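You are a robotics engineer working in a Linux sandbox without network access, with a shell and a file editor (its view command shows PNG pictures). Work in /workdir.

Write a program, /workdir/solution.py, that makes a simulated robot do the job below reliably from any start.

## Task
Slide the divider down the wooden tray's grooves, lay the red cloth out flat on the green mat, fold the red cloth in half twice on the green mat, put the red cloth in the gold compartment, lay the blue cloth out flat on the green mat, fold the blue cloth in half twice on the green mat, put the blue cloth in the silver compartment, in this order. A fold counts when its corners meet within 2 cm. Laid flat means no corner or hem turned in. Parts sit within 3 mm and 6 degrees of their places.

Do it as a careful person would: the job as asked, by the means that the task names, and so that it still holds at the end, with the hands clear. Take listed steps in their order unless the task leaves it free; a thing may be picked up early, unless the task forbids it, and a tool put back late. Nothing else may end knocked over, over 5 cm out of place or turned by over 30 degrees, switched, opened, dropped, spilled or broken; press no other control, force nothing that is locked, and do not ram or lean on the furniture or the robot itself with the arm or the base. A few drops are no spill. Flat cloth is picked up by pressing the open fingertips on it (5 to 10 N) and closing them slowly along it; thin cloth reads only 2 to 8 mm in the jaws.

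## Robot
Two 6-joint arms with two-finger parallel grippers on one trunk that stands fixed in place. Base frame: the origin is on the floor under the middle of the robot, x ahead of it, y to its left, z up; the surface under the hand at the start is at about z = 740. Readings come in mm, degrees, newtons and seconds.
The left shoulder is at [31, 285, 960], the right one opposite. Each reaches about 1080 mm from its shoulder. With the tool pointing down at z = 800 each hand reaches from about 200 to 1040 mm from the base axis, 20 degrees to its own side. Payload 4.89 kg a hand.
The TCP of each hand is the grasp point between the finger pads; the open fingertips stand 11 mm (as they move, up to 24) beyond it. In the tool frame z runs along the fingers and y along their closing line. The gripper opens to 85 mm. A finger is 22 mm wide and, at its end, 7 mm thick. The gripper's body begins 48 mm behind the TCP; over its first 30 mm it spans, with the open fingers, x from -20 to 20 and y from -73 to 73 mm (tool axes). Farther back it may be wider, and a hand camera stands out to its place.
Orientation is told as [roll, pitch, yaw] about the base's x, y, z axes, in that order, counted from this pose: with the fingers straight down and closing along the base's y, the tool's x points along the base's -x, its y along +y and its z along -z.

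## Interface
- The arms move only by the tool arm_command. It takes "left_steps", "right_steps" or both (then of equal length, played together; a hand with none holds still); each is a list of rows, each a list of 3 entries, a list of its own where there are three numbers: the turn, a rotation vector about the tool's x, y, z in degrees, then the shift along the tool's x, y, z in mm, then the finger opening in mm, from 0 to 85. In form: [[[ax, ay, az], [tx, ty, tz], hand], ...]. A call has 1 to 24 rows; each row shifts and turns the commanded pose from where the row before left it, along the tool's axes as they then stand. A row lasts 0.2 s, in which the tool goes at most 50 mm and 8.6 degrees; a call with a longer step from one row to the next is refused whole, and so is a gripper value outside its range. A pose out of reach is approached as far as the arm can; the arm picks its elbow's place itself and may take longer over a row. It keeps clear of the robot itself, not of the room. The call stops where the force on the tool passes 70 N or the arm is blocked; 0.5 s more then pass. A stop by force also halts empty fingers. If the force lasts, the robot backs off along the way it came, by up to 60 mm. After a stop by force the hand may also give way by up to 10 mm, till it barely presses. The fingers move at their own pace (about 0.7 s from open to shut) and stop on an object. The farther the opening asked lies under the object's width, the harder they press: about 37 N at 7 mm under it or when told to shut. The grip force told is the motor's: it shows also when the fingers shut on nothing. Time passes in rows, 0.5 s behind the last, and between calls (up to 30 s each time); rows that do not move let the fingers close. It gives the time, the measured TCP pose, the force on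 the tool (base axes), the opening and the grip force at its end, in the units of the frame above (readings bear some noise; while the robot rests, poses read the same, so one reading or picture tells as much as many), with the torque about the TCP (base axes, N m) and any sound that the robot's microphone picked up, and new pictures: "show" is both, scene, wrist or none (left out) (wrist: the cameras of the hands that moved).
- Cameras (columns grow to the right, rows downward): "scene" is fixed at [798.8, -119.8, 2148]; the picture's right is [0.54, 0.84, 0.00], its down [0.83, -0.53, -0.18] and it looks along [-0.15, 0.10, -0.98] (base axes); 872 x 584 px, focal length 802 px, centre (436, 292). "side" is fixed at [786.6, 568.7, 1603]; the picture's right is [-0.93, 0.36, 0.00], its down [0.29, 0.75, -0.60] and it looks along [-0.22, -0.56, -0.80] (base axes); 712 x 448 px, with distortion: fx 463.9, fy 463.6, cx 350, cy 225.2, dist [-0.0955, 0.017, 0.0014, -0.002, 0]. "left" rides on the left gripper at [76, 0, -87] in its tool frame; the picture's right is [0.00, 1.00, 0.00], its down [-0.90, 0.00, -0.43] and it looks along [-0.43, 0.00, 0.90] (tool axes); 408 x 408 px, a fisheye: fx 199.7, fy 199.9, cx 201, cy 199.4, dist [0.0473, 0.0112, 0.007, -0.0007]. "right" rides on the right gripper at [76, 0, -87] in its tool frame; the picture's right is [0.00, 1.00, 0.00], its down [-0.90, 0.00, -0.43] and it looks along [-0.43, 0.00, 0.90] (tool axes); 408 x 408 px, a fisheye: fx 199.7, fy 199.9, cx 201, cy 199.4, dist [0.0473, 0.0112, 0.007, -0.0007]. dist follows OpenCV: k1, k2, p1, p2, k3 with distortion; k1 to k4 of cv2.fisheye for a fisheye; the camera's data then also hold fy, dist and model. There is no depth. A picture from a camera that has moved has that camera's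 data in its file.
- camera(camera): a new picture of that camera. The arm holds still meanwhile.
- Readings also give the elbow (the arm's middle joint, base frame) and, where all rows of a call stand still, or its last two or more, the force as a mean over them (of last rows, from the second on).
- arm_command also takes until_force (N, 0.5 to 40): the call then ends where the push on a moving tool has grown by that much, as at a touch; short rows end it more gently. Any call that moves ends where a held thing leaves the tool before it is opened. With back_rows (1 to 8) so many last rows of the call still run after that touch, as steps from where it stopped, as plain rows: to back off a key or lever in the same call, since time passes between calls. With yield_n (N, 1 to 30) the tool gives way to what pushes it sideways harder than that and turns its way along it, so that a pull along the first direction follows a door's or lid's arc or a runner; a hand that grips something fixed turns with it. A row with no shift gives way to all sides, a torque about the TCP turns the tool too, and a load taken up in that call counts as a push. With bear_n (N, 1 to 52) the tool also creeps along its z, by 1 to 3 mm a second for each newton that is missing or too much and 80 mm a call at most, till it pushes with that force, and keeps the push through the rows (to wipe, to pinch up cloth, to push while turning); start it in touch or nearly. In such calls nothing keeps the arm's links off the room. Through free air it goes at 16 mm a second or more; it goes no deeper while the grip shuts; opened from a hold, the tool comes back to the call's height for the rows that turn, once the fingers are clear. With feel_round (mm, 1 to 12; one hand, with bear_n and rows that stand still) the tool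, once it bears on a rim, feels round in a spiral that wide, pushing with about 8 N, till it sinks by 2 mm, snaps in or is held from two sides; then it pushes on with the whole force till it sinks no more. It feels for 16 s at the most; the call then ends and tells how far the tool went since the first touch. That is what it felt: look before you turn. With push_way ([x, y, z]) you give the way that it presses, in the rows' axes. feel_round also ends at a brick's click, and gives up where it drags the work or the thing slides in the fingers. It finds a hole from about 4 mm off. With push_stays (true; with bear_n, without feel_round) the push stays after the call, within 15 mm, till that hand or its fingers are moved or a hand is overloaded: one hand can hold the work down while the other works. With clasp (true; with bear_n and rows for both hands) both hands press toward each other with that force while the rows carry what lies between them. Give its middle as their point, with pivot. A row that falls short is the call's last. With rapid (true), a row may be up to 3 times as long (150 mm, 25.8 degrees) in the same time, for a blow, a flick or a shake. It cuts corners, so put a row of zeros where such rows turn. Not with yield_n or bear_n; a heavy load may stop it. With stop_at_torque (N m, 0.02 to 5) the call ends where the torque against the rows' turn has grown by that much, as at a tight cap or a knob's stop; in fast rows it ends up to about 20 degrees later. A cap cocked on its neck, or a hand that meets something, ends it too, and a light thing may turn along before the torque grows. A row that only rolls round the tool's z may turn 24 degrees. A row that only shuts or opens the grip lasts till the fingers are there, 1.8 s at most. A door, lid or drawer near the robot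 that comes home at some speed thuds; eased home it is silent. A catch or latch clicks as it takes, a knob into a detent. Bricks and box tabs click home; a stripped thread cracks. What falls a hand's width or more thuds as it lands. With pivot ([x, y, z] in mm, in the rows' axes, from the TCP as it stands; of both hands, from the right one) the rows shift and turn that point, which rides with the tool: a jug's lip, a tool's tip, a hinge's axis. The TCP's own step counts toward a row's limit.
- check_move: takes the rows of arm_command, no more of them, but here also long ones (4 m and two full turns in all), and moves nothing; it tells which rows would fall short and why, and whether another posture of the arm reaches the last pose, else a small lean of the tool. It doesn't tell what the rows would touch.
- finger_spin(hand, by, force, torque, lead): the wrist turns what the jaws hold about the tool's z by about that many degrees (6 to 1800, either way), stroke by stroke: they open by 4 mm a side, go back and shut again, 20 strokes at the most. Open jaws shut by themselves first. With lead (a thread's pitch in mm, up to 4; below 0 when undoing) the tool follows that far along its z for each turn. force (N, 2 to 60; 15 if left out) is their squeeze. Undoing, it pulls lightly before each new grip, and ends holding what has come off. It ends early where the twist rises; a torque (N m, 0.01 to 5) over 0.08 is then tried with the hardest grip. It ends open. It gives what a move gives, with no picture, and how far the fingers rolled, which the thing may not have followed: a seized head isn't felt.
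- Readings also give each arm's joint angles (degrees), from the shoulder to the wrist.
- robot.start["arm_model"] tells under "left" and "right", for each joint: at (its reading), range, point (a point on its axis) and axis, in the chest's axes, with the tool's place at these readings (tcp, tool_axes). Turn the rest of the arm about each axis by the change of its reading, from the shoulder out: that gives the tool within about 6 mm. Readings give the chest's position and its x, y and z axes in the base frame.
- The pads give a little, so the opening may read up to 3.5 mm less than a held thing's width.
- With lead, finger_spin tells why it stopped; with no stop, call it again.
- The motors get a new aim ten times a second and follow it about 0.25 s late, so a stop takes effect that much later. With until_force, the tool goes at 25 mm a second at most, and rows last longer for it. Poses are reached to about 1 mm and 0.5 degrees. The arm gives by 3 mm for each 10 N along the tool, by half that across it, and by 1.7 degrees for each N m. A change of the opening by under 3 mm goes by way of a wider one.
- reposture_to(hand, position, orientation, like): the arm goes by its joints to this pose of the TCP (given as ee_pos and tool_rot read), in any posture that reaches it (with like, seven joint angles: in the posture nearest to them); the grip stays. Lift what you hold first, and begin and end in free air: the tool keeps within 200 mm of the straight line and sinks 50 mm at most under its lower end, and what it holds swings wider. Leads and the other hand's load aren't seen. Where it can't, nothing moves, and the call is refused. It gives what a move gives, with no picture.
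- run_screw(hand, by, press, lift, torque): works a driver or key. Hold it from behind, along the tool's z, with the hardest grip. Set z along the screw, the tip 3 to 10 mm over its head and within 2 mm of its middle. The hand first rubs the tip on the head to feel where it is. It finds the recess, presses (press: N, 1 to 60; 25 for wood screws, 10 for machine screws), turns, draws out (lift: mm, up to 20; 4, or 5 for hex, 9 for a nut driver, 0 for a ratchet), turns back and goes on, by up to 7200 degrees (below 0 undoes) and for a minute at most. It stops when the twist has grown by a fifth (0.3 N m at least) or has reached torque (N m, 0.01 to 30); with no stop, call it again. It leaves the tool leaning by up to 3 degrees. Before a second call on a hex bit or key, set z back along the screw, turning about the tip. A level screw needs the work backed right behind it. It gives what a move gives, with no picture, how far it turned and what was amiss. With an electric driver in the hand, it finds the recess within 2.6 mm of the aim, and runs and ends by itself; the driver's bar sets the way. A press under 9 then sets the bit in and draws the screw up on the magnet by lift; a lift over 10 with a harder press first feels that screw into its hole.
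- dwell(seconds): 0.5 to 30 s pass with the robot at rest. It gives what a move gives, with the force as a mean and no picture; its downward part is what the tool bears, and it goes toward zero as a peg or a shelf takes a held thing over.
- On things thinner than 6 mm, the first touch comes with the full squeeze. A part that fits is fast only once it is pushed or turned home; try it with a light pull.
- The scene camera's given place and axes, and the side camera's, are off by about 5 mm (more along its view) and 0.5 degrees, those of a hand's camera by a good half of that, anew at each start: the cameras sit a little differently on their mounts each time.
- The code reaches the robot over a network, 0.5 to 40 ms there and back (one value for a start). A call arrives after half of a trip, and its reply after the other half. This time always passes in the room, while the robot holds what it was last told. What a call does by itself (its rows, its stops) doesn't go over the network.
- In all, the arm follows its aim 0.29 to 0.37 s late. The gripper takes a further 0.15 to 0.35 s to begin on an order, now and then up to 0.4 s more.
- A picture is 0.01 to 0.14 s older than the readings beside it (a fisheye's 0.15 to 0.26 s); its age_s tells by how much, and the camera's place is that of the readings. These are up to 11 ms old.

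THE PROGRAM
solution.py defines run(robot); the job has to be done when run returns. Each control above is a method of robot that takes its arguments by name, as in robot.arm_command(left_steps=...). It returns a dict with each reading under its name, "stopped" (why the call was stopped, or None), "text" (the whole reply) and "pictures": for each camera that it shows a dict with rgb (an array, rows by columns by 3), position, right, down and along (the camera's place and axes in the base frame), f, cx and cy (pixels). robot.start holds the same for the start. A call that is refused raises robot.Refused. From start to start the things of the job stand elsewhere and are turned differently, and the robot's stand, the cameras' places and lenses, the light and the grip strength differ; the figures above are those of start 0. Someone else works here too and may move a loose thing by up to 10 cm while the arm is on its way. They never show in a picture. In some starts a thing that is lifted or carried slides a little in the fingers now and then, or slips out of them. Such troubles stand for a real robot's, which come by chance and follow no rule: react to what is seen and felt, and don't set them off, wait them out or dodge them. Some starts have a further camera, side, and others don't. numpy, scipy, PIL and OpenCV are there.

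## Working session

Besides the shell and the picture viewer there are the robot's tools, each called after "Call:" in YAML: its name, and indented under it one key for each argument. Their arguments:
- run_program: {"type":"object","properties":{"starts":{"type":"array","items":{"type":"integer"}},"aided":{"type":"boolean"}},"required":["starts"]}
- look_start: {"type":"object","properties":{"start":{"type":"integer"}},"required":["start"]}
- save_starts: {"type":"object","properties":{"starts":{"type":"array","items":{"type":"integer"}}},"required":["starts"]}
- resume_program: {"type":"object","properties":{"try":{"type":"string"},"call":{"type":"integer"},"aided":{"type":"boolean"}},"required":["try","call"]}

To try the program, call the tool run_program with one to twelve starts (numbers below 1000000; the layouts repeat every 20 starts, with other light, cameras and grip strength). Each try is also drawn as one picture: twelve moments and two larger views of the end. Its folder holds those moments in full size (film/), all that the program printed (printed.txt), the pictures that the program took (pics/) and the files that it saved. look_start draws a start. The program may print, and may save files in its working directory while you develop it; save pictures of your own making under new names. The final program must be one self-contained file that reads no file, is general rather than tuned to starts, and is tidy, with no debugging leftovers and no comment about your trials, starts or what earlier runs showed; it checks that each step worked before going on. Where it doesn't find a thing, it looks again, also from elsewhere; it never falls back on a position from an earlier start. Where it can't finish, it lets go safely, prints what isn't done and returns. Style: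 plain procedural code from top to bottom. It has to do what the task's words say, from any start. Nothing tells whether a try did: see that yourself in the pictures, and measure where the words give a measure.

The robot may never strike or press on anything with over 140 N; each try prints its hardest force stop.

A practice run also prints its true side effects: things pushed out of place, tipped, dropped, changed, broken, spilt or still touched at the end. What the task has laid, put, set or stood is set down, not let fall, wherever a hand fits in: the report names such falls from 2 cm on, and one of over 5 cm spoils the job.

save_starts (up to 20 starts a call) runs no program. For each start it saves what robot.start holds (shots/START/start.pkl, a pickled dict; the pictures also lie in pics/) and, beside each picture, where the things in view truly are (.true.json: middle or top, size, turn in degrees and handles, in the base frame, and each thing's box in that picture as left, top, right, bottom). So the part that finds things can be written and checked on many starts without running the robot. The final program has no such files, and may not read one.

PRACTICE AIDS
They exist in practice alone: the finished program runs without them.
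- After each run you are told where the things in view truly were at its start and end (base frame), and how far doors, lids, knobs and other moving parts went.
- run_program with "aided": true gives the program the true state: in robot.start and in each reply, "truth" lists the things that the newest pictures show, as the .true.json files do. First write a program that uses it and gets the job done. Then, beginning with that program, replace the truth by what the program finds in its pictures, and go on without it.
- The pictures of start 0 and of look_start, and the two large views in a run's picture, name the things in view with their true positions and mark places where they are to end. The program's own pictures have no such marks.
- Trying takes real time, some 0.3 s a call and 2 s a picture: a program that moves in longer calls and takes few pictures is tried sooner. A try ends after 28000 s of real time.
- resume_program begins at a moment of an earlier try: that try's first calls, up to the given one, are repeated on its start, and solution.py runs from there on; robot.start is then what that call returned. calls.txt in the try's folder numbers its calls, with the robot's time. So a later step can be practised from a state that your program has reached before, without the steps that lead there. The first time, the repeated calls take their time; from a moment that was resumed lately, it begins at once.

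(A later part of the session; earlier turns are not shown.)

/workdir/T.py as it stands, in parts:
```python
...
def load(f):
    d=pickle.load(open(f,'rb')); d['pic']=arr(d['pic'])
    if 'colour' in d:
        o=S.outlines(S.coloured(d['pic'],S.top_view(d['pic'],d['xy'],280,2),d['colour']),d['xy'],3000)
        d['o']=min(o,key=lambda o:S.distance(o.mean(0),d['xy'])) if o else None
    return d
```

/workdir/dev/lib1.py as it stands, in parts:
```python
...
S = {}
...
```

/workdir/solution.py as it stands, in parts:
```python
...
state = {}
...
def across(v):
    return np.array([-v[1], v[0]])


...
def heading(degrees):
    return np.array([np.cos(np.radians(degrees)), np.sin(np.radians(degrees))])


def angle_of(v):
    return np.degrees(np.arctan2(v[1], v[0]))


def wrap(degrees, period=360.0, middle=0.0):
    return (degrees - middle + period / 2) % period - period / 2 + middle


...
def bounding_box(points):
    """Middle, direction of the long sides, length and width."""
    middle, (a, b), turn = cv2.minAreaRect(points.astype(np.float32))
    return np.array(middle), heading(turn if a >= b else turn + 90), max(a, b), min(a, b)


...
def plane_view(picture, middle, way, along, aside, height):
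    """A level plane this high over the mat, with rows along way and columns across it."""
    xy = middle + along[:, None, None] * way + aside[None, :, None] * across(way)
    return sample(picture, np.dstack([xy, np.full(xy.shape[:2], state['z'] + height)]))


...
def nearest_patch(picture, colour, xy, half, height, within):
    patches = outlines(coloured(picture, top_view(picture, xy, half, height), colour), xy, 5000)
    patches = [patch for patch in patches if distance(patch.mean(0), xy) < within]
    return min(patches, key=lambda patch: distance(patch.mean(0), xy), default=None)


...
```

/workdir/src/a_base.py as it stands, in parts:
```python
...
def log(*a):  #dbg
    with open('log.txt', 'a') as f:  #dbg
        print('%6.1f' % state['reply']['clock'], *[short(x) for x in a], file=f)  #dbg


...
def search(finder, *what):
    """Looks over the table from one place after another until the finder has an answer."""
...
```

```bash
cd /workdir/src; sed -n 420,900p b_cloth.py; cat z_run.py e15.py e13.py
```

```text
    opening = variant('opening1', 34, 44)
    middles = side_middles(four_corners(outline)[0])
    k = np.argmax(middles[:, 1])
    along, middle = unit(middles[k] - middles[k - 2]), (middles[k] + middles[k - 2]) / 2
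    span = distance(middles[k], middles[k - 2]) - 29
    spots, turn = side_by_side(middles[k] - along * 14, middles[k - 2] + along * 14)
    if not pinch(spots, opening):
        return iron_out(HANDS, opening)
    way, hang = -heading(45), (CLOTH - opening) / 2
    end = state['mat'] + way * (CLOTH / 4 - opening / 2)
    start = end - way * (hang + 65)
    carry(spots, [(middle, 40, turn, span, 0), (middle, hang + 20, turn, span, 0), (start, hang + 20, 45, span, 0)],
          step=35, rest=1)
    carry(spots, [(start + way * 35, hang - 3, 45, span, -8), (end - way * 30, 25, 45, span, -34),
                  (end, 11, 45, span, -38)], step=25, rest=1)
    let_slide_off(way, opening / 2 + 8)


def tracks(outline, outward):
    """The folded cloth's own direction nearest to outward, and a point for each hand near its two flanks."""
    middles = side_middles(four_corners(outline)[0])
    k = np.argmax(middles @ outward)
    aside = unit(middles[k - 1] - middles[k - 3])
    return unit(middles[k] - middles[k - 2]), left_first(middles[k - 1] - aside * 16, middles[k - 3] + aside * 16)


def take_edge(outline, outward, opening, tilt):
    """In each hand one finger pins the cloth and the other shoves the edge, with all its layers, up against it."""
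    outward, points = tracks(outline, outward)
    a, b = (edge_ahead(outline, xy, outward) - outward * (opening / 2 - 3) for xy in points)
    spots, turn = side_by_side(a, b, (9, 12), tilt * np.sign(outward[0]))
    if pinch(spots, opening, 8, -outward):
        return spots, turn, (a + b) / 2 - outward * opening / 2, distance(a, b)
    return iron_out(HANDS, opening, outward)


def fold_again(outline):
    """Takes the near end of the halved cloth and lays it over onto the far end."""
    opening = variant('opening2', 24, 32)
    over = variant('over', 0, 6)
    way, points = tracks(outline, heading(-45))
    a, b = (edge_ahead(outline, xy, way) - way * (opening - 3 - over) for xy in points)
    held = take_edge(outline, -way, opening, 5)
    if held is None:
        return
    spots, turn, start, span = held
    end, end_turn, rise = (a + b) / 2, angle_of(a - b) - 90, distance(start, (a + b) / 2) / 2
    log('FLIP', start, end, [edge_ahead(outline, xy, way) for xy in points])  #dbg
    carry(spots, [(start + (end - start) * share, height, turn + (end_turn - turn) * share, span, tilt)
                  for share, height, tilt in ((0.1, 28, 5), (0.5, 0.88 * rise, 20), (0.85, 42, 38), (1, 16, 43))],
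          step=20, rest=1)
    film(HANDS, 'flipped')  #dbg
    let_slide_off(way, opening / 2 + 8)


def compartment(side):
    """Middle of the gold (-1) or silver (1) compartment."""
    middle, way = state['tray']
    return middle + side * way * (TRAY[0] / 4 - 2)


def stow(outline, side):
    """Takes the packet by one edge and lays it in a compartment. False if it stays on the mat."""
    opening = variant('opening3', 28, 34)
    sense = variant('sense', 1, 1, -1)
    outward, points = tracks(outline, sense * heading(-45))
    depth = np.mean([distance(edge_ahead(outline, xy, outward), edge_ahead(outline, xy, -outward)) for xy in points])
    held = take_edge(outline, outward, opening, 6)
    if held is None:
        return False
    spots, turn, middle, span = held
    hang = depth - opening + 3
    top = hang + RIM + 35
    carry(spots, [(middle - outward * 15, 40, turn, span, 0), (middle - outward * 55, hang + 20, turn, span, 0),
                  (middle - outward * 55, top, turn, span, 0)], step=30, rest=1)
    goal, turn = state['mat'], 0
    if holds(HANDS):
        goal, turn = compartment(side), wrap(angle_of(state['tray'][1]), 90)
    way = sense * heading(turn)
    start, end = goal - way * 42, goal + way * (hang - depth / 2 - 2)
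    lean = -16 if sense < 0 else -6
    carry(spots, [(start, top, turn, span, lean)], step=30, rest=2)
    state['aim'] = {h: measured(h) for h in HANDS}
    film(HANDS, 'over')  #dbg
    carry(spots, [(start, hang + 18, turn, span, lean), (end - way * 8, 30, turn, span, -3),
                  (end, FLOOR + 11, turn, span, 0)], step=18, rest=2)
    move({h: [shifted(h, way * stage / 2, opening=stage) for stage in (6, 12, 18)] + [(None, None, None)] * 3
          + [shifted(h, way * 12, 8), shifted(h, way * 22, 28), shifted(h, way * 22, 120)] for h in HANDS})
    return True


def is_stowed(colour, side):
    goal = compartment(side)
    outline = look_at_cloth(colour, goal, 140, FLOOR + 8, tag='stowed')
    peek(goal + [55, 55], 25, 18)  #dbg
    return outline is not None and measures(outline)[1] < 150 and distance(bounding_box(outline)[0], goal) < 25


def fold_twice(colour, outline):
    """Returns the outline of the packet, or None if a fold has gone wrong."""
    fold_once(outline)
    outline = look_at_cloth(colour, state['mat'], 195, 3, tag='once')
    for _ in range(3):
        if outline is None or not is_halved(outline):
            break
        fold_again(outline)
        outline = look_at_cloth(colour, state['mat'], 195, 3, tag='after')
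    if outline is not None and area(outline) < 22000:
        outline = look_at_cloth(colour, outline.mean(0), 140, 8, tag='again')
    return outline if outline is not None and is_quartered(outline) else None


def pack(colour, side):
    """Lays a cloth flat, folds it twice and puts it away; starts afresh whenever a step has gone wrong."""
    for _ in range(6):
        outline = lay_flat(colour)
        if outline is None:
            return False
        outline = fold_twice(colour, outline)
        for _ in range(3):
            if outline is None or not is_quartered(outline):
                break
            peek(outline[np.argmax(outline[:, 0])], 0)  #dbg
            if stow(outline, side):
                if is_stowed(colour, side):
                    return True
                break
            outline = look_at_cloth(colour, outline.mean(0), 140, 8, tag='again')
    return False


def get_ready():
    """Finds the mat and the tray, and checks the hand cameras."""
    state['mat'] = search(mat_in)
    if state['mat'] is None:
        return False
    for hand in ('right', 'left'):
        calibrate(hand)
    feel_mat()
    return locate_tray()


def run(robot):
    begin(robot)
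    steps = [('finding the mat and the tray', get_ready, ()),
             ('sliding the divider down its grooves', fit_divider, ()),
             ('folding the red cloth and putting it in the gold compartment', pack, ('red', -1)),
             ('folding the blue cloth and putting it in the silver compartment', pack, ('blue', 1))]
    try:
        while steps and steps[0][1](*steps[0][2]):
            steps.pop(0)
    except robot.Refused as refusal:
        print('The robot refused a move:', refusal)
    except Exception:  #dbg
        log(traceback.format_exc())  #dbg
    let_go()
    for name, _, _ in steps:
        print('Not done:', name)


def get_ready():
    """Finds the mat and the tray, and checks the hand cameras."""
    state['mat'] = search(mat_in)
    if state['mat'] is None:
        return False
    for hand in ('right', 'left'):
        calibrate(hand)
    feel_mat()
    return locate_tray()


def run(robot):
    begin(robot)
    steps = [('finding the mat and the tray', get_ready, ()),
             ('sliding the divider down its grooves', lambda: fit_divider() or True, ()),
             ('folding the red cloth and putting it in the gold compartment', pack, ('red', -1)),
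             ('folding the blue cloth and putting it in the silver compartment', pack, ('blue', 1))]
    try:
        while steps and steps[0][1](*steps[0][2]):
            steps.pop(0)
    except robot.Refused as refusal:
        print('The robot refused a move:', refusal)
    except Exception:  #dbg
        log(traceback.format_exc())  #dbg
    let_go()
    for name, _, _ in steps:
        print('Not done:', name)


def get_ready():
    """Finds the mat and the tray, and checks the hand cameras."""
    state['mat'] = search(mat_in)
    if state['mat'] is None:
        return False
    for hand in ('right', 'left'):
        calibrate(hand)
    feel_mat()
    return locate_tray()


def run(robot):
    begin(robot)
    steps = [('finding the mat and the tray', get_ready, ()),
             ('folding the red cloth and putting it in the gold compartment', pack, ('red', -1)),
             ('folding the blue cloth and putting it in the silver compartment', pack, ('blue', 1))]
    try:
        while steps and steps[0][1](*steps[0][2]):
            steps.pop(0)
    except robot.Refused as refusal:
        print('The robot refused a move:', refusal)
    except Exception:  #dbg
        log(traceback.format_exc())  #dbg
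    let_go()
    for name, _, _ in steps:
        print('Not done:', name)
```

```bash
cd /workdir/src; cat c_tray.py
```

```text
# ---------------------------------------------------------------- mat, tray and divider

TRAY = (348.0, 176.0)
RIM, FLOOR, WALL = 39.0, 4.0, 6.0
DIVIDER = (163.0, 5.0, 46.0)
DIVIDER_TOP = 49.0              # as it stands in its block


def mat_in(picture):
    patches = outlines(coloured(picture, top_view(picture, AHEAD, 550, 0), 'green'), AHEAD, 60000)
    return bounding_box(max(patches, key=area))[0] if patches else None


def feel_mat():
    """Touches the mat with the shut fingers to learn its height."""
    hand = 'left'
    move({hand: [(at(state['mat'], state['z'] + TIP + 40), None, 0)]}, rest=2)
    if move({hand: [shifted(hand, z=-70)]}, step=4, until_force=3):
        state['z'] = place_of(hand)[2] - TIP + 0.3 * state['reply'][hand + '_wrist_force'][2]
    log('MAT Z', state['z'])  #dbg
    move({hand: [shifted(hand, z=90)]})


def tray_in(picture):
    """Middle and long direction of the wooden frame that fits the tray best."""
    wood = coloured(picture, top_view(picture, AHEAD, 600, RIM / 2), 'wood').astype(np.float32)
    wood = cv2.resize(wood[:-1, :-1], (300, 300), interpolation=cv2.INTER_AREA)
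    grid = np.dstack(np.meshgrid(*[np.arange(-220, 221, 4)] * 2, indexing='ij'))
    best, best_score = None, 0.4
    for turn in range(-90, 90, 3):
        way = heading(turn)
        out = np.maximum(np.abs(grid @ way) - TRAY[0] / 2, np.abs(grid @ across(way)) - TRAY[1] / 2) + WALL / 2
        frame, beside = np.abs(out) < 5, np.abs(np.abs(out) - 30) < 5
        score = cv2.filter2D(wood, -1, frame / frame.sum() - beside / beside.sum(), borderType=cv2.BORDER_CONSTANT)
        if score.max() > best_score:
            cell = np.array(np.unravel_index(score.argmax(), score.shape))
            best, best_score = (AHEAD + 4 * cell - 598, way), score.max()
    log('TRAY SCORE', best_score)  #dbg
    return best


def wood_edge(picture, middle, outward, stations, reach, height):
    """The straight line at which wood ends, sought at stations along an edge through middle; or None."""
    steps = np.arange(-reach, reach, 0.25)
    view = plane_view(picture, middle, across(outward), stations, -steps, height)
    wood = coloured(picture, view, 'wood')
    change = np.linalg.norm(gaussian_filter1d(view, 2, axis=1, order=1), axis=2)
    points = []
    for station, is_wood, steep in zip(stations, wood, change):
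        ends = np.nonzero(is_wood[:-1] & ~is_wood[1:])[0]
        ends = [end for end in ends if 6 < end < len(steps) - 8 and is_wood[end - 6:end].all()]
        if ends:
            k = ends[0] - 6 + np.argmax(steep[ends[0] - 6:ends[0] + 7])
            points.append(middle + station * across(outward) + steps[k] * outward)
    points = np.array(points)
    for limit in (6, 3, 1.5, 0.8):
        if len(points) < 0.3 * len(stations):
            return None
        x, y, x0, y0 = cv2.fitLine(points.astype(np.float32), cv2.DIST_L1, 0, 0.01, 0.01).ravel()
        points = points[np.abs((points - [x0, y0]) @ across([x, y])) < limit]
    return fit_line(points) if len(points) > 1 else None


def measure_tray(picture, middle, way):
    """The tray's exact middle and direction from its rim, seen from above; or None."""
    for reach in (20, 6):
        lines = []
        for k in range(4):
            outward, half = turned(way, 90 * k), TRAY[1 - k % 2] / 2 - 12
            lines.append(wood_edge(picture, middle + outward * TRAY[k % 2] / 2, outward,
                                   np.arange(-half, half, 1.5), reach, RIM))
        if any(line is None for line in lines):
            return None
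        a, b, c, d = [crossing(lines[k - 1], lines[k]) for k in range(4)]
        middle, way = crossing((a, c - a), (b, d - b)), unit(a + b - c - d)
    size = np.array([distance(a + b, c + d), distance(a + d, b + c)]) / 2
    log('TRAY', middle, angle_of(way), size)  #dbg
    return (middle, way) if np.abs(size / TRAY - 1).max() < 0.04 else None


def read_labels(picture, middle, way):
    """1 if the gold compartment lies along way, -1 if against it, else None. GOLD is the stouter word."""
    slenderness = []
    for sign in (1, -1):
        grey = plane_view(picture, middle + sign * way * TRAY[0] / 4, way,
                          np.arange(-55.0, 55), np.arange(-66.0, 66), FLOOR)[..., 1]
        ink = np.argwhere(grey < 0.68 * cv2.dilate(cv2.blur(grey, (5, 5)), np.ones((21, 21))))
        if len(ink) < 150:
            return None
        extent = np.diff(np.percentile(ink, [2, 98], axis=0), axis=0)
        slenderness.append(extent.max() / extent.min())
    log('LABELS', slenderness)  #dbg
    return None if max(slenderness) < 1.12 * min(slenderness) else 1 if slenderness[0] < slenderness[1] else -1


def hand_yaw(way):
    """Yaw at which the left hand's fingers close across way."""
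    return wrap(angle_of(way), 180, -80)


def locate_tray():
    """Finds the tray and keeps it with its direction from the gold to the silver compartment."""
    for height in (150, 190, 130):
        rough = search(tray_in)
        if rough is None:
            return False
        yaw = hand_yaw(across(rough[1]))
        picture = view_from('left', rough[0] + heading(yaw) * 50, height, yaw)
        save(picture, 'tray')  #dbg
        tray = measure_tray(picture, *rough)
        gold = tray and read_labels(picture, *tray)
        if gold:
            state['tray'] = (tray[0], -gold * tray[1])
            return True
    return False


def divider_in(picture):
    """Rough middle and direction of the divider's top edge: the slim piece of wood nearest to the mat."""
    found = []
    wood = coloured(picture, top_view(picture, state['mat'], 480, DIVIDER_TOP), 'wood')
    for outline in outlines(wood, state['mat'], 500):
        hull = cv2.convexHull(outline.astype(np.float32))[:, 0].astype(float)
        spans = np.linalg.norm(hull[:, None] - hull, axis=2)
        a, b = hull[list(np.unravel_index(spans.argmax(), spans.shape))]
        if abs(spans.max() - DIVIDER[0]) < 30 and bounding_box(outline)[3] < 90:
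            found.append(((a + b) / 2, unit(a - b)))
    found = [bar for bar in found if distance(bar[0], state['mat']) < 420]
    return min(found, key=lambda bar: distance(bar[0], state['mat']), default=None)


def measure_divider(picture, middle, way, stations, height):
    """Middle and direction of the divider's top edge, seen end-on from over the end that lies against way."""
    sides = [wood_edge(picture, middle, sign * across(way), -sign * stations, 14, height) for sign in (1, -1)]
    if any(side is None for side in sides):
        return None
    way = unit(sum(side[1] * np.sign(side[1] @ way) for side in sides))
    a, b = [crossing(side, (middle, across(way))) for side in sides]
    middle = (a + b) / 2
    end = wood_edge(picture, middle - way * DIVIDER[0] / 2, -way, np.linspace(-1.2, 1.2, 7), 25, height)
    log('BAR', 'width', distance(a, b), 'end', end and end[0])  #dbg
    if end is None or not 3 < distance(a, b) < 12:
        return None
    return middle + way * ((end[0] - middle) @ way + DIVIDER[0] / 2), way


ENDS = np.r_[-76:-50, 50:76].astype(float)


def pick_divider():
    """Takes the standing divider by the middle of its top edge."""
    hand, aim = 'left', None
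    for _ in range(8):
        aim = aim or search(divider_in)
        if aim is None:
            return False
        yaw = hand_yaw(aim[1])
        picture = view_from(hand, aim[0], DIVIDER_TOP + 60, yaw)
        save(picture, 'divider')  #dbg
        seen = measure_divider(picture, aim[0], heading(yaw), ENDS, DIVIDER_TOP)
        log('DIVIDER', seen and seen[0], seen and angle_of(seen[1]), *[(t['centre'], t['yaw']) for t in [truth('dark divider')] if t])  #dbg
        if seen is None or distance(seen[0], aim[0]) > 4 or abs(seen[1] @ across(aim[1])) > 0.03:
            aim = seen or divider_in(picture)
            continue
        grasp = at(seen[0], state['z'] + DIVIDER_TOP)
        move({hand: [(grasp + [0, 0, 35], down(hand_yaw(seen[1])), 30)]})
        if not move({hand: [(grasp, None, None)]}, step=5, rest=2, until_force=8):
            move({hand: [(None, None, 10), (None, None, 0)]}, rest=2)
            if 1 < opening_of(hand) < 8:
                move({hand: [shifted(hand, z=20)]}, step=8)
                move({hand: [shifted(hand, z=35)]})
                if opening_of(hand) > 1:
                    return True
        move({hand: [(None, None, 30), shifted(hand, z=90)]})
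        aim = None
    return False


def divider_pose(point, offset, height, yaw, pitch=0.0):
    """Waypoint that brings a point of the held divider, given in the tool frame, to offset and height."""
    axes = tilted(across(heading(yaw)), -pitch) @ down(yaw)
    return at(offset, state['z'] + height) - axes @ point, axes, None


def enter_grooves(middle, way):
    """Feels for the far groove with one corner of the divider, levels it and slides it down."""
    hand, yaw = 'left', hand_yaw(across(way))
    along = heading(yaw)
    corner = np.array([DIVIDER[0] / 2, 0, DIVIDER[2] - 7])
    for aside in (0, 2.5, -2.5, 5, -5):
        wall = middle + way * aside - along * (TRAY[1] / 2 - WALL)
        for _ in range(2):
            settle({hand: [divider_pose(corner, wall + along * 4, RIM + 12, yaw, 5)]}, step=20)
        free = state['reply'][hand + '_wrist_force'][2]
        stopped = move({hand: [divider_pose(corner, wall + along * 4, RIM, yaw, 5)]}, step=3, rest=2, until_force=2.5)
        log('ENTER', aside, stopped is not None, state['reply'][hand + '_wrist_force'][2] - free)  #dbg
        if not stopped and state['reply'][hand + '_wrist_force'][2] < free + 2:
            break
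    else:
        return
    move({hand: [divider_pose(corner, wall - along * 1.0, RIM, yaw, 5)]}, step=2, rest=1)
    level = [divider_pose(corner, wall - along * 1.5, RIM, yaw, pitch) for pitch in (4, 3, 2, 1, 0)]
    if not move({hand: level}, rest=1, until_force=6):
        move({hand: [divider_pose(corner, wall - along * 1.0, FLOOR + 1, yaw)]}, step=4, until_force=12)


def regrip_divider():
    """Stands the held divider on the mat and grips it afresh, so that it hangs level again."""
    hand, z = 'left', state['z'] + DIVIDER[2]
    axes = down(hand_yaw(across(state['tray'][1])))
    move({hand: [(at(state['mat'], z + RIM + 22), axes, None), (at(state['mat'], z + 25), None, None)]}, step=35)
    move({hand: [(at(state['mat'], z - 8), None, None)]}, step=4, until_force=10)
    move({hand: [(None, None, 9)]}, rest=1)
    settle({hand: [(at(state['mat'], z), axes, None)]})
    move({hand: [(at(state['mat'], z), axes, None), (None, None, 0)]}, rest=2)
    move({hand: [shifted(hand, z=RIM + 22)]}, step=20)


def insert_divider():
    """Carries the held divider over the tray and slides it down the grooves to the floor."""
    hand, clear = 'left', state['z'] + RIM + DIVIDER[2] + 22
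    for _ in range(4):
        middle, way = state['tray']
        move({hand: [(at(middle - way * 25, clear), down(hand_yaw(across(way))), None)]}, step=35, rest=3)
        picture = snap(hand)
        save(picture, 'hover')  #dbg
        tray = measure_tray(picture, middle, way)
        log('HELD', opening_of(hand), *[(t['centre'], t['yaw'], t['tilt']) for t in [truth('dark divider'), truth('wooden cloth tray')] if t])  #dbg
        if opening_of(hand) < 1:
            return False
        if tray is None:
            rough = tray_in(picture)
            if rough is not None:
                state['tray'] = (rough[0], rough[1] * np.sign(rough[1] @ way))
            continue
        state['tray'] = tray
        enter_grooves(*tray)
        depth = place_of(hand)[2] - DIVIDER[2] - state['z'] - FLOOR
        log('DEPTH', depth)  #dbg
        if depth < 8:
            move({hand: [(None, None, 30)]}, rest=1)
            move({hand: [shifted(hand, z=60)]}, step=20)
            return True
        move({hand: [(at(place_of(hand), clear), None, None)]}, step=15)
        regrip_divider()
    return False


def divider_seated():
    """Checks that the divider stands across the tray's middle, and presses it home."""
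    hand = 'left'
    middle, way = state['tray']
    yaw = hand_yaw(across(way))
    picture = view_from(hand, middle, 120, yaw)
    save(picture, 'seated')  #dbg
    state['tray'] = middle, way = measure_tray(picture, middle, way) or state['tray']
    bar = measure_divider(picture, middle, heading(yaw), np.arange(-62.0, 62), FLOOR + DIVIDER[2])
    if bar is None or abs((bar[0] - middle) @ way) > 3 or abs(bar[1] @ way) > 0.04:
        return False
    top = state['z'] + FLOOR + DIVIDER[2] + TIP
    move({hand: [(at(middle, top + 14), down(yaw + 90), 0)]}, rest=1)
    touched = move({hand: [(at(middle, top - 9), None, None)]}, step=3, until_force=12)
    proud = place_of(hand)[2] - top
    log('PROUD', touched is not None, proud)  #dbg
    move({hand: [shifted(hand, z=60)]})
    return bool(touched) and proud < 2.5


def fit_divider():
    for _ in range(3):
        if pick_divider() and insert_divider() and divider_seated():
            return True
        let_go()
    return False
```

```bash
cd /workdir; ls; ls runs | tr '\n' ' '; echo; head -5 runs/015_start1/calls.txt | cut -c1-300; cat tg.py sq.py; grep -h "LOOK.*once" runs/015_*/log.txt | head -30; nproc
```

```text
T.py
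__pycache__
build.sh
cr.py
dev
fl.py
gg.py
hz.py
mock.py
mont.py
pics
pl.py
pp.py
runs
shots
sl.py
solution.py
sq.py
src
start0
summ.py
tg.py
vm.py
002_start0 003_start0 003_start1 003_start2 003_start3 004_start0 004_start2 004_start4 005_start0 005_start1 005_start2 005_start3 005_start4 005_start5 005_start6 005_start7 006_start4 007_start4 008_start0 008_start1 008_start2 008_start3 008_start4 008_start5 008_start6 008_start7 008_start8 009_start0 009_start1 009_start10 009_start11 009_start2 009_start3 009_start4 009_start5 009_start6 009_start7 009_start8 009_start9 010_start0 010_start1 010_start10 010_start11 010_start2 010_start3 010_start4 010_start5 010_start6 010_start7 010_start8 010_start9 011_start0 011_start1 011_start7 012_start10 012_start11 012_start12 012_start13 012_start14 012_start15 012_start16 012_start17 012_start18 012_start19 012_start8 012_start9 013_start0 013_start1 013_start10 013_start11 013_start2 013_start3 013_start4 013_start5 013_start6 013_start7 013_start8 013_start9 014_start0 014_start1 014_start10 014_start11 014_start2 014_start3 014_start4 014_start5 014_start6 014_start7 014_start8 014_start9 015_start0 015_start1 015_start10 015_start13 015_start2 015_start3 015_start4 015_start5 015_start6 015_start7 015_start8 015_start9 
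1 2.3 s arm_command
2 2.3 s camera
3 6.1 s arm_command
4 6.1 s camera
5 9.2 s arm_command
import sys,glob,cv2,numpy as np,re
# tg.py run tag size cols [half] [filter regex on MEASURES width lo,hi]
run,tag,size,cols=sys.argv[1],sys.argv[2],int(sys.argv[3]),int(sys.argv[4]); half=int(sys.argv[5]) if len(sys.argv)>5 else 170
lo,hi=[float(x) for x in sys.argv[6].split(',')] if len(sys.argv)>6 else (0,999)
ims=[]
for d in sorted(glob.glob(f'runs/{run}'),key=lambda d:int(d.split('start')[1].split('_')[0])):
    L=open(d+'/log.txt').read().splitlines()
    for i,l in enumerate(L):
        w=l.split()
        if len(w)>3 and w[1]=='LOOK' and re.match(tag,w[3]):
            m=L[i+1].split('MEASURES')[1] if i+1<len(L) and 'MEASURES' in L[i+1] else ''
            if m and not lo<float(m.split()[0])<hi: continue
            im=cv2.imread(d+'/v%02d.png'%int(w[2]))[280-half:280+half,280-half:280+half]
            im=(255*(im/255.)**0.8).astype(np.uint8)
            im=cv2.resize(im,(size,size),interpolation=cv2.INTER_AREA if size<2*half else cv2.INTER_CUBIC)
            name=d.split('start')[1]+':'+w[2]
            cv2.putText(im,name,(2,size-6),0,0.55,(0,255,255),2); ims.append(im)
            print(name,w[3],m,'top',w[-1] if 'top' in l else '')
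while len(ims)%cols: ims.append(np.zeros_like(ims[0]))
cv2.imwrite('pics/a.png',np.vstack([np.hstack(ims[i:i+cols]) for i in range(0,len(ims),cols)]))
import sys,glob,cv2,numpy as np
# sq.py run starts size cols [lo hi]: sequences wrapped
run,starts,size,cols=sys.argv[1],sys.argv[2].split(','),int(sys.argv[3]),int(sys.argv[4])
lo=int(sys.argv[5]) if len(sys.argv)>5 else 0; hi=int(sys.argv[6]) if len(sys.argv)>6 else 999
ims=[]
for s in starts:
    fs=sorted(glob.glob(f'runs/{run}_start{s}/v*.png'),key=lambda f:int(f.split('/v')[-1][:-4]))[lo:hi]
    for f in fs:
        im=cv2.resize(cv2.imread(f)[65:-85,75:-75],(size,size),interpolation=cv2.INTER_AREA)
        cv2.putText(im,s+':'+f.split('/v')[-1][:-4],(2,size-5),0,0.45,(0,255,255),1); ims.append(im)
    while len(ims)%cols: ims.append(np.zeros((size,size,3),np.uint8))
cv2.imwrite('pics/a.png',np.vstack([np.hstack(ims[i:i+cols]) for i in range(0,len(ims),cols)]))
 471.1 LOOK 12 once area 31682.5 box [263.7, 126.4] mid [615.6, 16.9] top 756.0
 326.1 LOOK 12 once area 32341.2 box [262.6, 127.4] mid [611.4, 17.1] top 752.0
 469.6 LOOK 20 once area 32164.4 box [262.9, 129.9] mid [615.2, 21.2] top 758.0
 308.3 LOOK 10 once area 31686.0 box [259.6, 126.5] mid [613.6, 18.8] top 752.0
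 465.0 LOOK 19 once area 31432.5 box [259.4, 128.3] mid [616.2, 22.7] top 756.0
 325.3 LOOK 11 once area 30556.7 box [260.2, 124.1] mid [616.9, 13.7] top 757.0
 420.4 LOOK 15 once area 31145.3 box [260.9, 127.9] mid [614.7, 22.9] top 757.0
 243.9 LOOK 9 once area 32137.7 box [264.8, 128.1] mid [618.4, 19.5] top 757.0
 438.8 LOOK 19 once area 32796.4 box [263.5, 129.9] mid [614.2, 18.2] top 751.0
 302.8 LOOK 11 once area 31187.6 box [258.8, 127.9] mid [623.1, 20.3] top 754.0
 255.0 LOOK 9 once area 32049.4 box [259.5, 127.6] mid [620.0, 18.3] top 749.0
 300.7 LOOK 11 once area 31514.0 box [260.4, 127.0] mid [614.1, 18.0] top 753.0
 238.6 LOOK 8 once area 32791.8 box [265.0, 133.6] mid [621.0, 25.6] top 755.0
2
```

```bash
cd /workdir; python3 - <<'E'
import glob,re
for d in sorted(glob.glob('runs/*')):
    try: L=open(d+'/log.txt').read().splitlines()
    except: continue
    real=sum(int(m.group(1)) for l in L for m in [re.search(r'real (\d+)',l)] if m)
    try: t=float([l for l in L if re.match(r'\s*\d+\.\d',l)][-1].split()[0])
    except: continue
    print(d[5:],t,real,round(real/max(t,1),1),end=' | ')
E
```

```text
004_start0 40.8 49 1.2 | 004_start2 40.4 46 1.1 | 004_start4 40.0 50 1.2 | 005_start0 62.5 192 3.1 | 005_start1 20.7 44 2.1 | 005_start2 25.9 71 2.7 | 005_start3 26.5 41 1.5 | 005_start4 164.3 395 2.4 | 005_start5 100.6 234 2.3 | 005_start6 148.7 366 2.5 | 005_start7 224.9 357 1.6 | 006_start4 166.1 89 0.5 | 007_start4 10.7 12 1.1 | 008_start0 173.2 495 2.9 | 008_start1 205.7 522 2.5 | 008_start2 130.4 268 2.1 | 008_start3 121.9 352 2.9 | 008_start4 189.7 606 3.2 | 008_start5 173.3 510 2.9 | 008_start6 202.1 666 3.3 | 008_start7 185.3 472 2.5 | 008_start8 133.5 306 2.3 | 009_start0 2.4 2 0.8 | 009_start1 2.3 2 0.9 | 009_start10 2.5 3 1.2 | 009_start11 2.4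 2 0.8 | 009_start2 2.5 3 1.2 | 009_start3 2.5 2 0.8 | 009_start4 2.4 3 1.2 | 009_start5 2.4 3 1.2 | 009_start6 2.3 3 1.3 | 009_start7 4.0 4 1.0 | 009_start8 2.5 3 1.2 | 009_start9 2.4 2 0.8 | 010_start0 255.2 737 2.9 | 010_start1 274.1 845 3.1 | 010_start10 247.8 797 3.2 | 010_start11 235.7 610 2.6 | 010_start2 214.1 678 3.2 | 010_start3 264.4 759 2.9 | 010_start4 227.0 643 2.8 | 010_start5 245.3 728 3.0 | 010_start6 211.6 650 3.1 | 010_start7 214.6 632 2.9 | 010_start8 209.1 555 2.7 | 010_start9 193.3 518 2.7 | 011_start0 58.6 44 0.8 | 011_start1 53.9 38 0.7 | 011_start7 69.1 49 0.7 | 012_start10 762.5 2387 3.1 | 012_start11 794.9 2332 2.9 | 012_start12 636.3 1659 2.6 | 012_start13 759.9 2125 2.8 | 012_start14 766.3 2361 3.1 | 012_start15 763.9 2258 3.0 | 012_start16 780.6 2397 3.1 | 012_start17 768.4 2225 2.9 | 012_start18 748.0 2359 3.2 | 012_start19 773.2 2315 3.0 | 012_start8 115.5 126 1.1 | 012_start9 753.0 2354 3.1 | 013_start0 399.0 1237 3.1 | 013_start1 397.9 1287 3.2 | 013_start10 386.1 1279 3.3 | 013_start11 387.0 1222 3.2 | 013_start2 401.6 1303 3.2 | 013_start3 388.7 1216 3.1 | 013_start4 393.1 1159 2.9 | 013_start5 388.8 1217 3.1 | 013_start6 403.0 1303 3.2 | 013_start7 402.7 1323 3.3 | 013_start8 399.1 1158 2.9 | 013_start9 397.6 1260 3.2 | 014_start0 497.3 1845 3.7 | 014_start1 439.4 1606 3.7 | 014_start10 478.6 1738 3.6 | 014_start11 437.3 1614 3.7 | 014_start2 484.5 1575 3.3 | 014_start3 434.6 1575 3.6 | 014_start4 515.4 1749 3.4 | 014_start5 469.1 1593 3.4 | 014_start6 453.5 1708 3.8 | 014_start7 434.4 1590 3.7 | 014_start8 436.8 1675 3.8 | 014_start9 453.8 1567 3.5 | 015_start0 493.2 1063 2.2 | 015_start1 491.2 1431 2.9 | 015_start10 526.7 1529 2.9 | 015_start13 514.9 1417 2.8 | 015_start2 516.5 1532 3.0 | 015_start3 498.9 1444 2.9 | 015_start4 489.9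 1403 2.9 | 015_start5 485.9 1464 3.0 | 015_start6 512.0 1570 3.1 | 015_start7 485.7 1334 2.7 | 015_start8 488.3 1451 3.0 | 015_start9 496.3 1433 2.9 | 
```

```bash
cd /workdir; cat > st.py <<'E'
import sys,glob,pickle,cv2,numpy as np,re
sys.path.insert(0,'.')
import solution as S
# st.py runglob tag cols [scale] : rectified, contrast-stretched views
run,tag,cols=sys.argv[1],sys.argv[2],int(sys.argv[3]); sc=float(sys.argv[4]) if len(sys.argv)>4 else 1.6
lo,hi=(int(sys.argv[5]),int(sys.argv[6])) if len(sys.argv)>6 else (0,99)
S.state['z']=741.0
ims=[]
for d in sorted(glob.glob(f'runs/{run}'),key=lambda d:int(d.split('start')[1].split('_')[0])):
    for f in sorted(glob.glob(d+'/v*.pkl')):
        v=pickle.load(open(f,'rb'))
        if not re.match(tag,v['tag']): continue
        o=S.nearest_patch(v['pic'],v['colour'],v['xy'],280,3,120)
        if o is None: continue
        mid,way,L,W=S.bounding_box(o)
        long=L>200
        if long and way[1]<0: way=-way
        if not long: way=S.heading(S.wrap(S.angle_of(way),90,90))
        a=np.arange(-85,85,1/sc); b=np.arange(-145,145,1/sc) if tag.startswith('once') else a
        view=S.plane_view(v['pic'],mid,-S.across(way),a,b,3)
        ch=view[...,0 if v['colour']=='red' else 2]
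        c=ch[len(a)//2-60:len(a)//2+60,len(b)//2-60:len(b)//2+60]; m=np.median(c)
        im=np.clip((view/m*150-150)*1.0+150,0,255); im[...,0 if v['colour']=='red' else 2]=np.clip((ch/m-1)*400+170,0,255)
        im=im[...,::-1].astype(np.uint8).copy()
        cv2.putText(im,d.split('start')[1]+':'+f[-6:-4],(2,16),0,0.55,(0,255,255),2); ims.append(im)
ims=ims[lo:hi]
while len(ims)%cols: ims.append(np.zeros_like(ims[0]))
cv2.imwrite('pics/a.png',np.vstack([np.hstack(ims[i:i+cols]) for i in range(0,len(ims),cols)]))
print(len(ims))
E
python3 st.py '015_*' once 3 1.7 0 12
```

```text
12
```

View /workdir/pics/a.png

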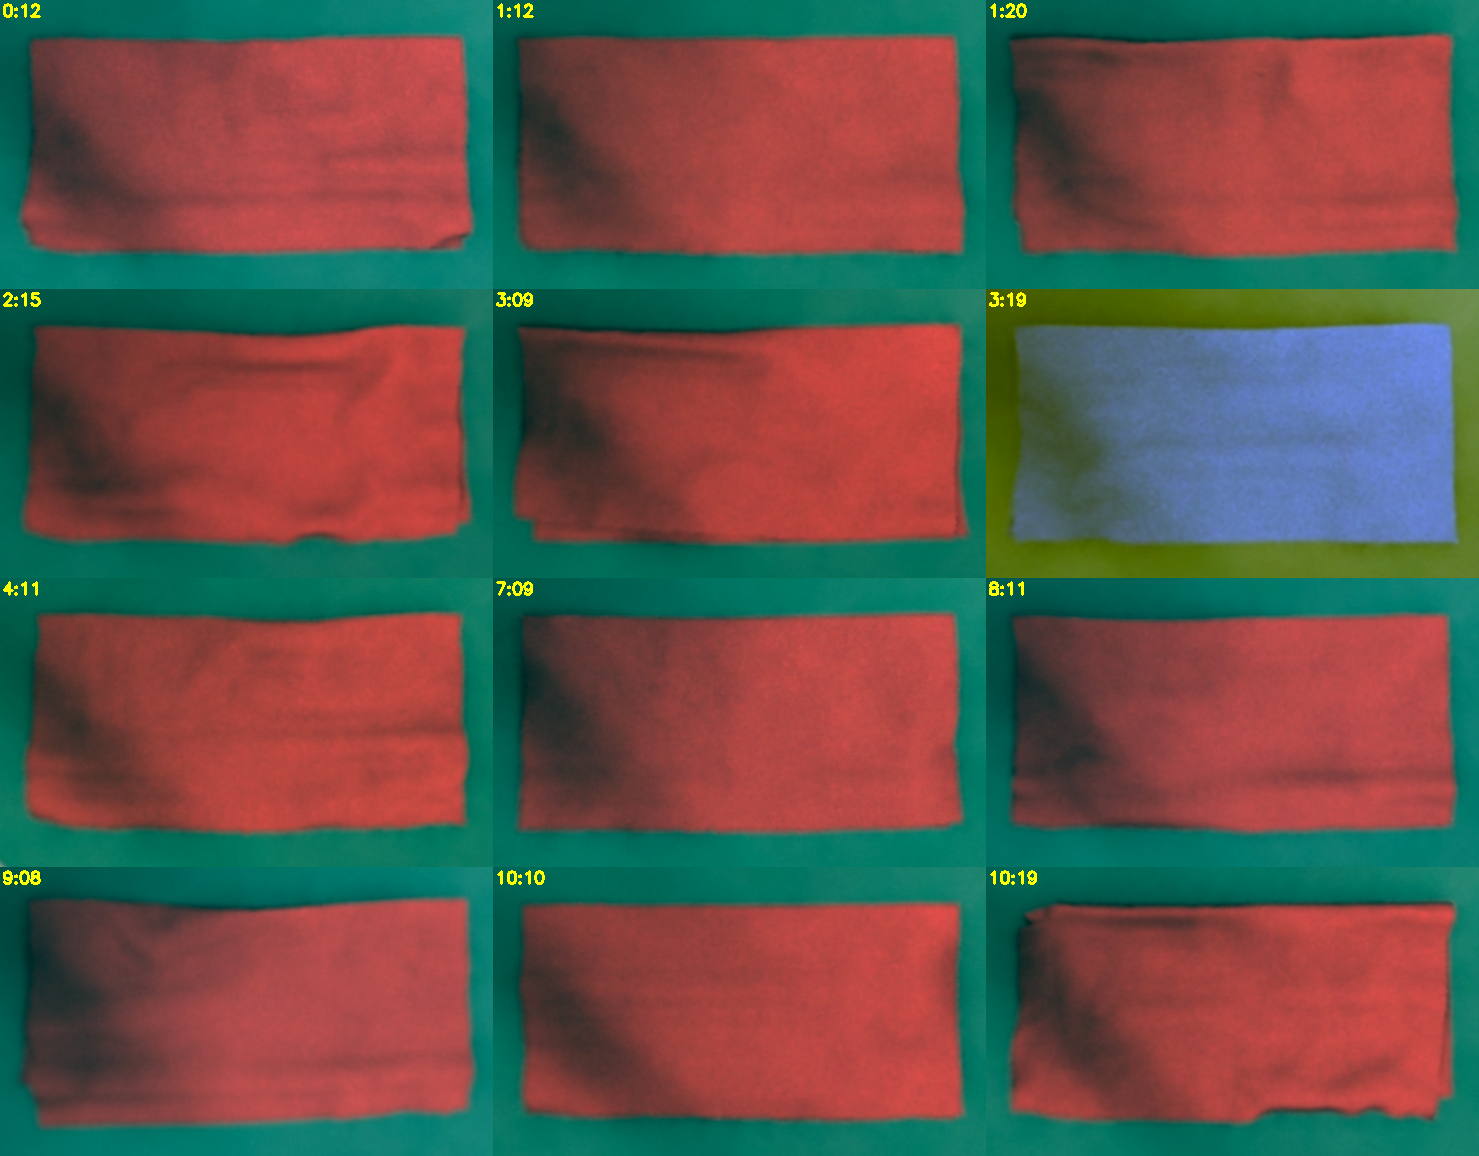

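```bash
cd /workdir; grep -h -B2 -A1 "PINCH" runs/015_start4/log.txt | cut -c1-220 | head -48; python3 - <<'E'
import glob,re,ast,collections
for run in ('012','013','014','015'):
    H=collections.Counter()
    for f in glob.glob(f'runs/{run}_*/log.txt'):
        for l in open(f):
            m=re.search(r'PINCH (\[.*?\]) (\[.*?\])',l)
            if m:
                for o,g in zip(ast.literal_eval(m.group(1)),ast.literal_eval(m.group(2))):
                    H[(min(int(o),6),'weak' if g<13 else 'firm')]+=1
    print(run,sorted(H.items()))
E
```

```text
  89.0 move 6 real 33 | r e[0, 1, 0] p[586.4, -326.2, 765.9] r[0, 0, 47] f[0, -1, 7] o3.4 g4
  90.5 move 4 real 6 | r e[-1, 0, -2] p[585.4, -326.6, 766.5] r[0, 0, 47] f[1, 0, 0] o2.2 g33
  90.5 PINCH [2.2] [33]
  94.1 move 14 real 18 | r e[-1, 0, -3] p[551.0, 76.9, 1133.1] r[0, 0, 45] f[0, 0, 0] o2.2 g33
--
 124.2 move 6 real 60 | r e[1, 0, 1] p[555.6, -14.0, 767.0] r[0, 0, -51] f[1, 0, 7] o3.7 g3
 125.7 move 4 real 9 | r e[-1, -1, -3] p[555.0, -14.8, 767.3] r[0, 0, -51] f[0, 0, 4] o2.2 g33
 125.7 PINCH [2.2] [33]
 129.3 move 15 real 20 | r e[-1, -1, -4] p[551.3, 75.6, 1131.8] r[0, 0, 45] f[0, 1, -1] o2.2 g34
--
 152.7 move 2 real 5 | l e[1, 1, -3] p[648.7, 120.2, 766.8] r[0, 0, -119] f[0, 0, 5] o28.0 g1 | r e[0, 0, -3] p[580.1, -2.1, 766.3] r[0, 0, 61] f[0, -1, 6] o27.9 g0
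 156.4 move 5 real 16 | l e[0, 0, 0] p[648.8, 119.8, 767.2] r[0, 0, -119] f[2, -1, 6] o2.0 g33 | r e[0, 0, 0] p[580.3, -1.8, 766.7] r[0, 0, 61] f[0, 0, 9] o1.5 g33
 156.4 PINCH [2.0, 1.5] [33, 33]
 159.2 move 11 real 16 | l e[-1, -1, -3] p[695.4, 81.2, 1055.5] r[0, 0, -90] f[0, -1, 2] o2.0 g33 | r e[1, -1, -5] p[696.6, -57.1, 1054.1] r[0, 0, 90] f[-1, 0, 0] o1.5 g33
--
 194.6 move 2 real 3 | l e[0, 0, -3] p[740.3, 6.9, 766.5] r[0, 0, -147] f[-2, 0, 4] o28.1 g0 | r e[0, 0, -3] p[566.3, -104.8, 766.5] r[0, 0, 33] f[0, 0, 4] o28.2 g0
 203.0 move 5 real 27 | l e[1, 0, 0] p[741.0, 6.8, 766.6] r[0, 0, -147] f[1, 0, 8] o2.0 g33 | r e[1, 0, 0] p[567.7, -105.3, 766.7] r[0, 0, 33] f[1, -2, 6] o2.2 g33
 203.0 PINCH [2.0, 2.2] [33, 33]
 206.0 move 12 real 14 | l e[-1, 0, -4] p[534.7, 116.1, 1004.3] r[0, 0, -90] f[0, 0, 0] o2.0 g33 | r e[-1, 2, -2] p[535.4, -88.2, 1006.6] r[0, 0, 90] f[0, 0, 0] o2.2 g34
--
 242.3 move 2 real 3 | l e[0, 0, 0] p[499.7, 117.5, 766.1] r[0, 0, -86] f[-1, 1, 8] o28.3 g0 | r e[0, 0, 0] p[514.1, -103.2, 766.2] r[0, 0, 94] f[-1, -1, 7] o27.6 g1
 244.9 move 5 real 9 | l e[1, 0, 1] p[500.5, 117.9, 766.7] r[0, 0, -86] f[1, 1, 8] o1.2 g32 | r e[0, 0, 0] p[514.5, -103.1, 766.7] r[0, 0, 94] f[1, 1, 6] o2.2 g33
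 244.9 PINCH [1.2, 2.2] [32, 33]
 247.8 move 11 real 11 | l e[-1, 1, -2] p[695.4, 124.4, 1006.4] r[0, 0, -90] f[0, 0, 0] o1.2 g33 | r e[-1, 0, -3] p[695.0, -97.3, 1005.3] r[0, 0, 90] f[1, 1, 0] o2.2 g33
--
 281.8 move 2 real 4 | l e[0, 0, 0] p[640.6, 113.8, 764.7] r[0, 0, -92] f[-1, 1, 7] o44.6 g1 | r e[0, 0, -1] p[633.4, -110.2, 764.4] r[0, 0, 88] f[-2, -1, 11] o44.8 g2
 290.3 move 8 real 29 | l e[1, 0, 2] p[641.2, 113.7, 766.8] r[0, 0, -92] f[-1, 0, 7] o2.1 g8 | r e[0, 0, 2] p[633.1, -109.8, 766.9] r[0, 0, 88] f[0, 0, 5] o2.0 g33
 290.3 PINCH [2.1, 2.0] [8, 33]
 293.3 move 12 real 14 | l e[0, 0, -3] p[627.3, 182.5, 887.2] r[0, 0, -45] f[1, 0, 0] o2.1 g9 | r e[0, -1, -5] p[786.2, 24.1, 885.9] r[0, 0, 135] f[0, 1, -1] o2.0 g32
--
 308.7 move 2 real 4 | l e[0, -1, -1] p[573.8, 139.3, 768.2] r[5, -9, -135] f[-2, 3, 9] o24.6 g2 | r e[0, 0, -1] p[503.1, 68.8, 768.3] r[-5, -12, 47] f[-3, -2, 7] o24.5 g0
 310.2 move 4 real 7 | l e[0, 0, 0] p[582.7, 130.5, 768.0] r[5, -9, -135] f[0, 2, 6] o1.7 g33 | r e[0, 1, 0] p[511.9, 61.0, 768.2] r[-5, -12, 47] f[-1, 1, 7] o0.1 g27
 310.2 PINCH [1.7, 0.1] [33, 27]
 311.2 move 2 real 5 | l e[0, 0, 0] p[582.8, 130.6, 768.1] r[5, -9, -135] f[0, 0, 4] o1.7 g33 | r e[0, 0, 0] p[512.0, 60.7, 768.2] r[-5, -12, 47] f[-1, 1, 5] o0.1 g26
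--
 323.8 move 2 real 4 | l e[1, -1, -1] p[579.7, 140.6, 767.9] r[5, -9, -131] f[-3, 2, 10] o24.5 g2 | r e[1, 1, -1] p[515.2, 65.7, 768.4] r[-5, -12, 51] f[-2, -2, 9] o23.4 g0
 325.3 move 4 real 9 | l e[0, -1, 0] p[588.6, 131.4, 768.1] r[5, -9, -131] f[-1, 1, 6] o1.7 g33 | r e[0, 1, 0] p[523.5, 58.6, 768.5] r[-5, -12, 51] f[-1, 2, 6] o1.6 g33
 325.3 PINCH [1.7, 1.6] [33, 33]
 325.3 FLIP [557.4, 93.9] [703.9, -52.4] [[746.4, -30.6], [682.6, -95.4]]
--
 351.6 move 5 real 48 | l e[0, 0, 1] p[598.0, -6.5, 769.6] r[0, -7, -43] f[1, 0, 6] o2.4 g3 | r e[0, 1, 1] p[680.1, -82.8, 768.3] r[0, -7, 137] f[0, 1, 6] o4.2 g6
 353.0 move 4 real 7 | l e[0, 0, -3] p[598.0, -6.6, 769.9] r[0, -7, -43] f[0, -1, 2] o1.7 g33 | r e[-1, 0, -2] p[679.4, -82.9, 768.8] r[0, -7, 137] f[0, 1, 3] o3.4 g3
 353.0 PINCH [1.7, 3.4] [33, 3]
 356.0 move 12 real 18 | l e[-1, 1, -4] p[694.7, 70.3, 1054.9] r[0, -7, -90] f[1, -1, 0] o1.7 g33 | r e[-1, 0, -3] p[694.5, -43.2, 1055.5] r[0, -7, 90] f[0, 0, 0] o1.5 g33
--
 379.3 move 2 real 3 | l e[0, 0, -3] p[656.4, 57.7, 766.2] r[0, 0, -119] f[-2, 1, 7] o27.7 g1 | r e[0, 1, -3] p[547.3, -143.8, 766.4] r[0, 0, 61] f[-2, 1, 6] o28.2 g0
 387.1 move 5 real 27 | l e[0, 0, 0] p[656.8, 57.3, 766.6] r[0, 0, -119] f[2, 0, 6] o1.9 g32 | r e[0, 0, 0] p[547.2, -143.4, 766.7] r[0, 0, 61] f[-2, 0, 8] o2.0 g33
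 387.1 PINCH [1.9, 2.0] [32, 33]
012 []
013 []
014 []
015 [((0, 'firm'), 10), ((0, 'weak'), 7), ((1, 'firm'), 44), ((1, 'weak'), 17), ((2, 'firm'), 35), ((2, 'weak'), 98), ((3, 'firm'), 4), ((3, 'weak'), 22), ((4, 'firm'), 1), ((4, 'weak'), 4), ((5, 'firm'), 1), ((6, 'firm'), 10), ((6, 'weak'), 3)]
```

```bash
cd /workdir; for v in 012 013 014; do grep -A16 "^def pinch" src/b_cloth_$v.py | grep -A4 "stages ="; done; python3 - <<'E'
import glob,re,ast,collections
for run in ('012','013','014','015'):
    H=collections.Counter()
    for f in glob.glob(f'runs/{run}_*/log.txt'):
        L=open(f).read().splitlines()
        for i,l in enumerate(L):
            if 'PINCH [' in l:
                for o,g in re.findall(r' o([\d.-]+) g(-?\d+)',L[i-1]):
                    o,g=float(o),int(g)
                    H['miss' if o<0.8 else 'weak' if g<13 else 'firm']+=1
    print(run,sorted(H.items()))
E
```

```text
    stages = np.linspace(opening, 0, int(opening // 5) + 1)[1:]
    ways = {h: [] for h in spots}
    for h, way in ways.items():
        for stage in stages:
            if pinned is not None:
    stages = np.linspace(opening, 0, int(opening // 4) + 1)[1:]
    move({h: [shifted(h, (into[h] if into else np.zeros(2)) * (opening - stage) / 2, opening=stage) for stage in stages]
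          for h in spots}, rest=2, bear_n=force)
    if max(opening_of(h) for h in spots) > 3.2:
        move({h: [shifted(h, z=3)] for h in spots}, rest=3)
    stages = [*np.linspace(opening, 7, round(opening / 5.5))[1:], 0]
    move({h: [shifted(h, np.multiply(pinned, (opening - stage) / 2), opening=stage) for stage in stages]
          for h in spots}, rest=1, bear_n=force)
    if max(opening_of(h) for h in spots) > 3.2:
        move({h: [shifted(h, z=3)] for h in spots}, rest=3)
012 [('firm', 374), ('miss', 37), ('weak', 5)]
013 [('firm', 141), ('miss', 31), ('weak', 82)]
014 [('firm', 178), ('miss', 15), ('weak', 27)]
015 [('firm', 95), ('miss', 14), ('weak', 147)]
```

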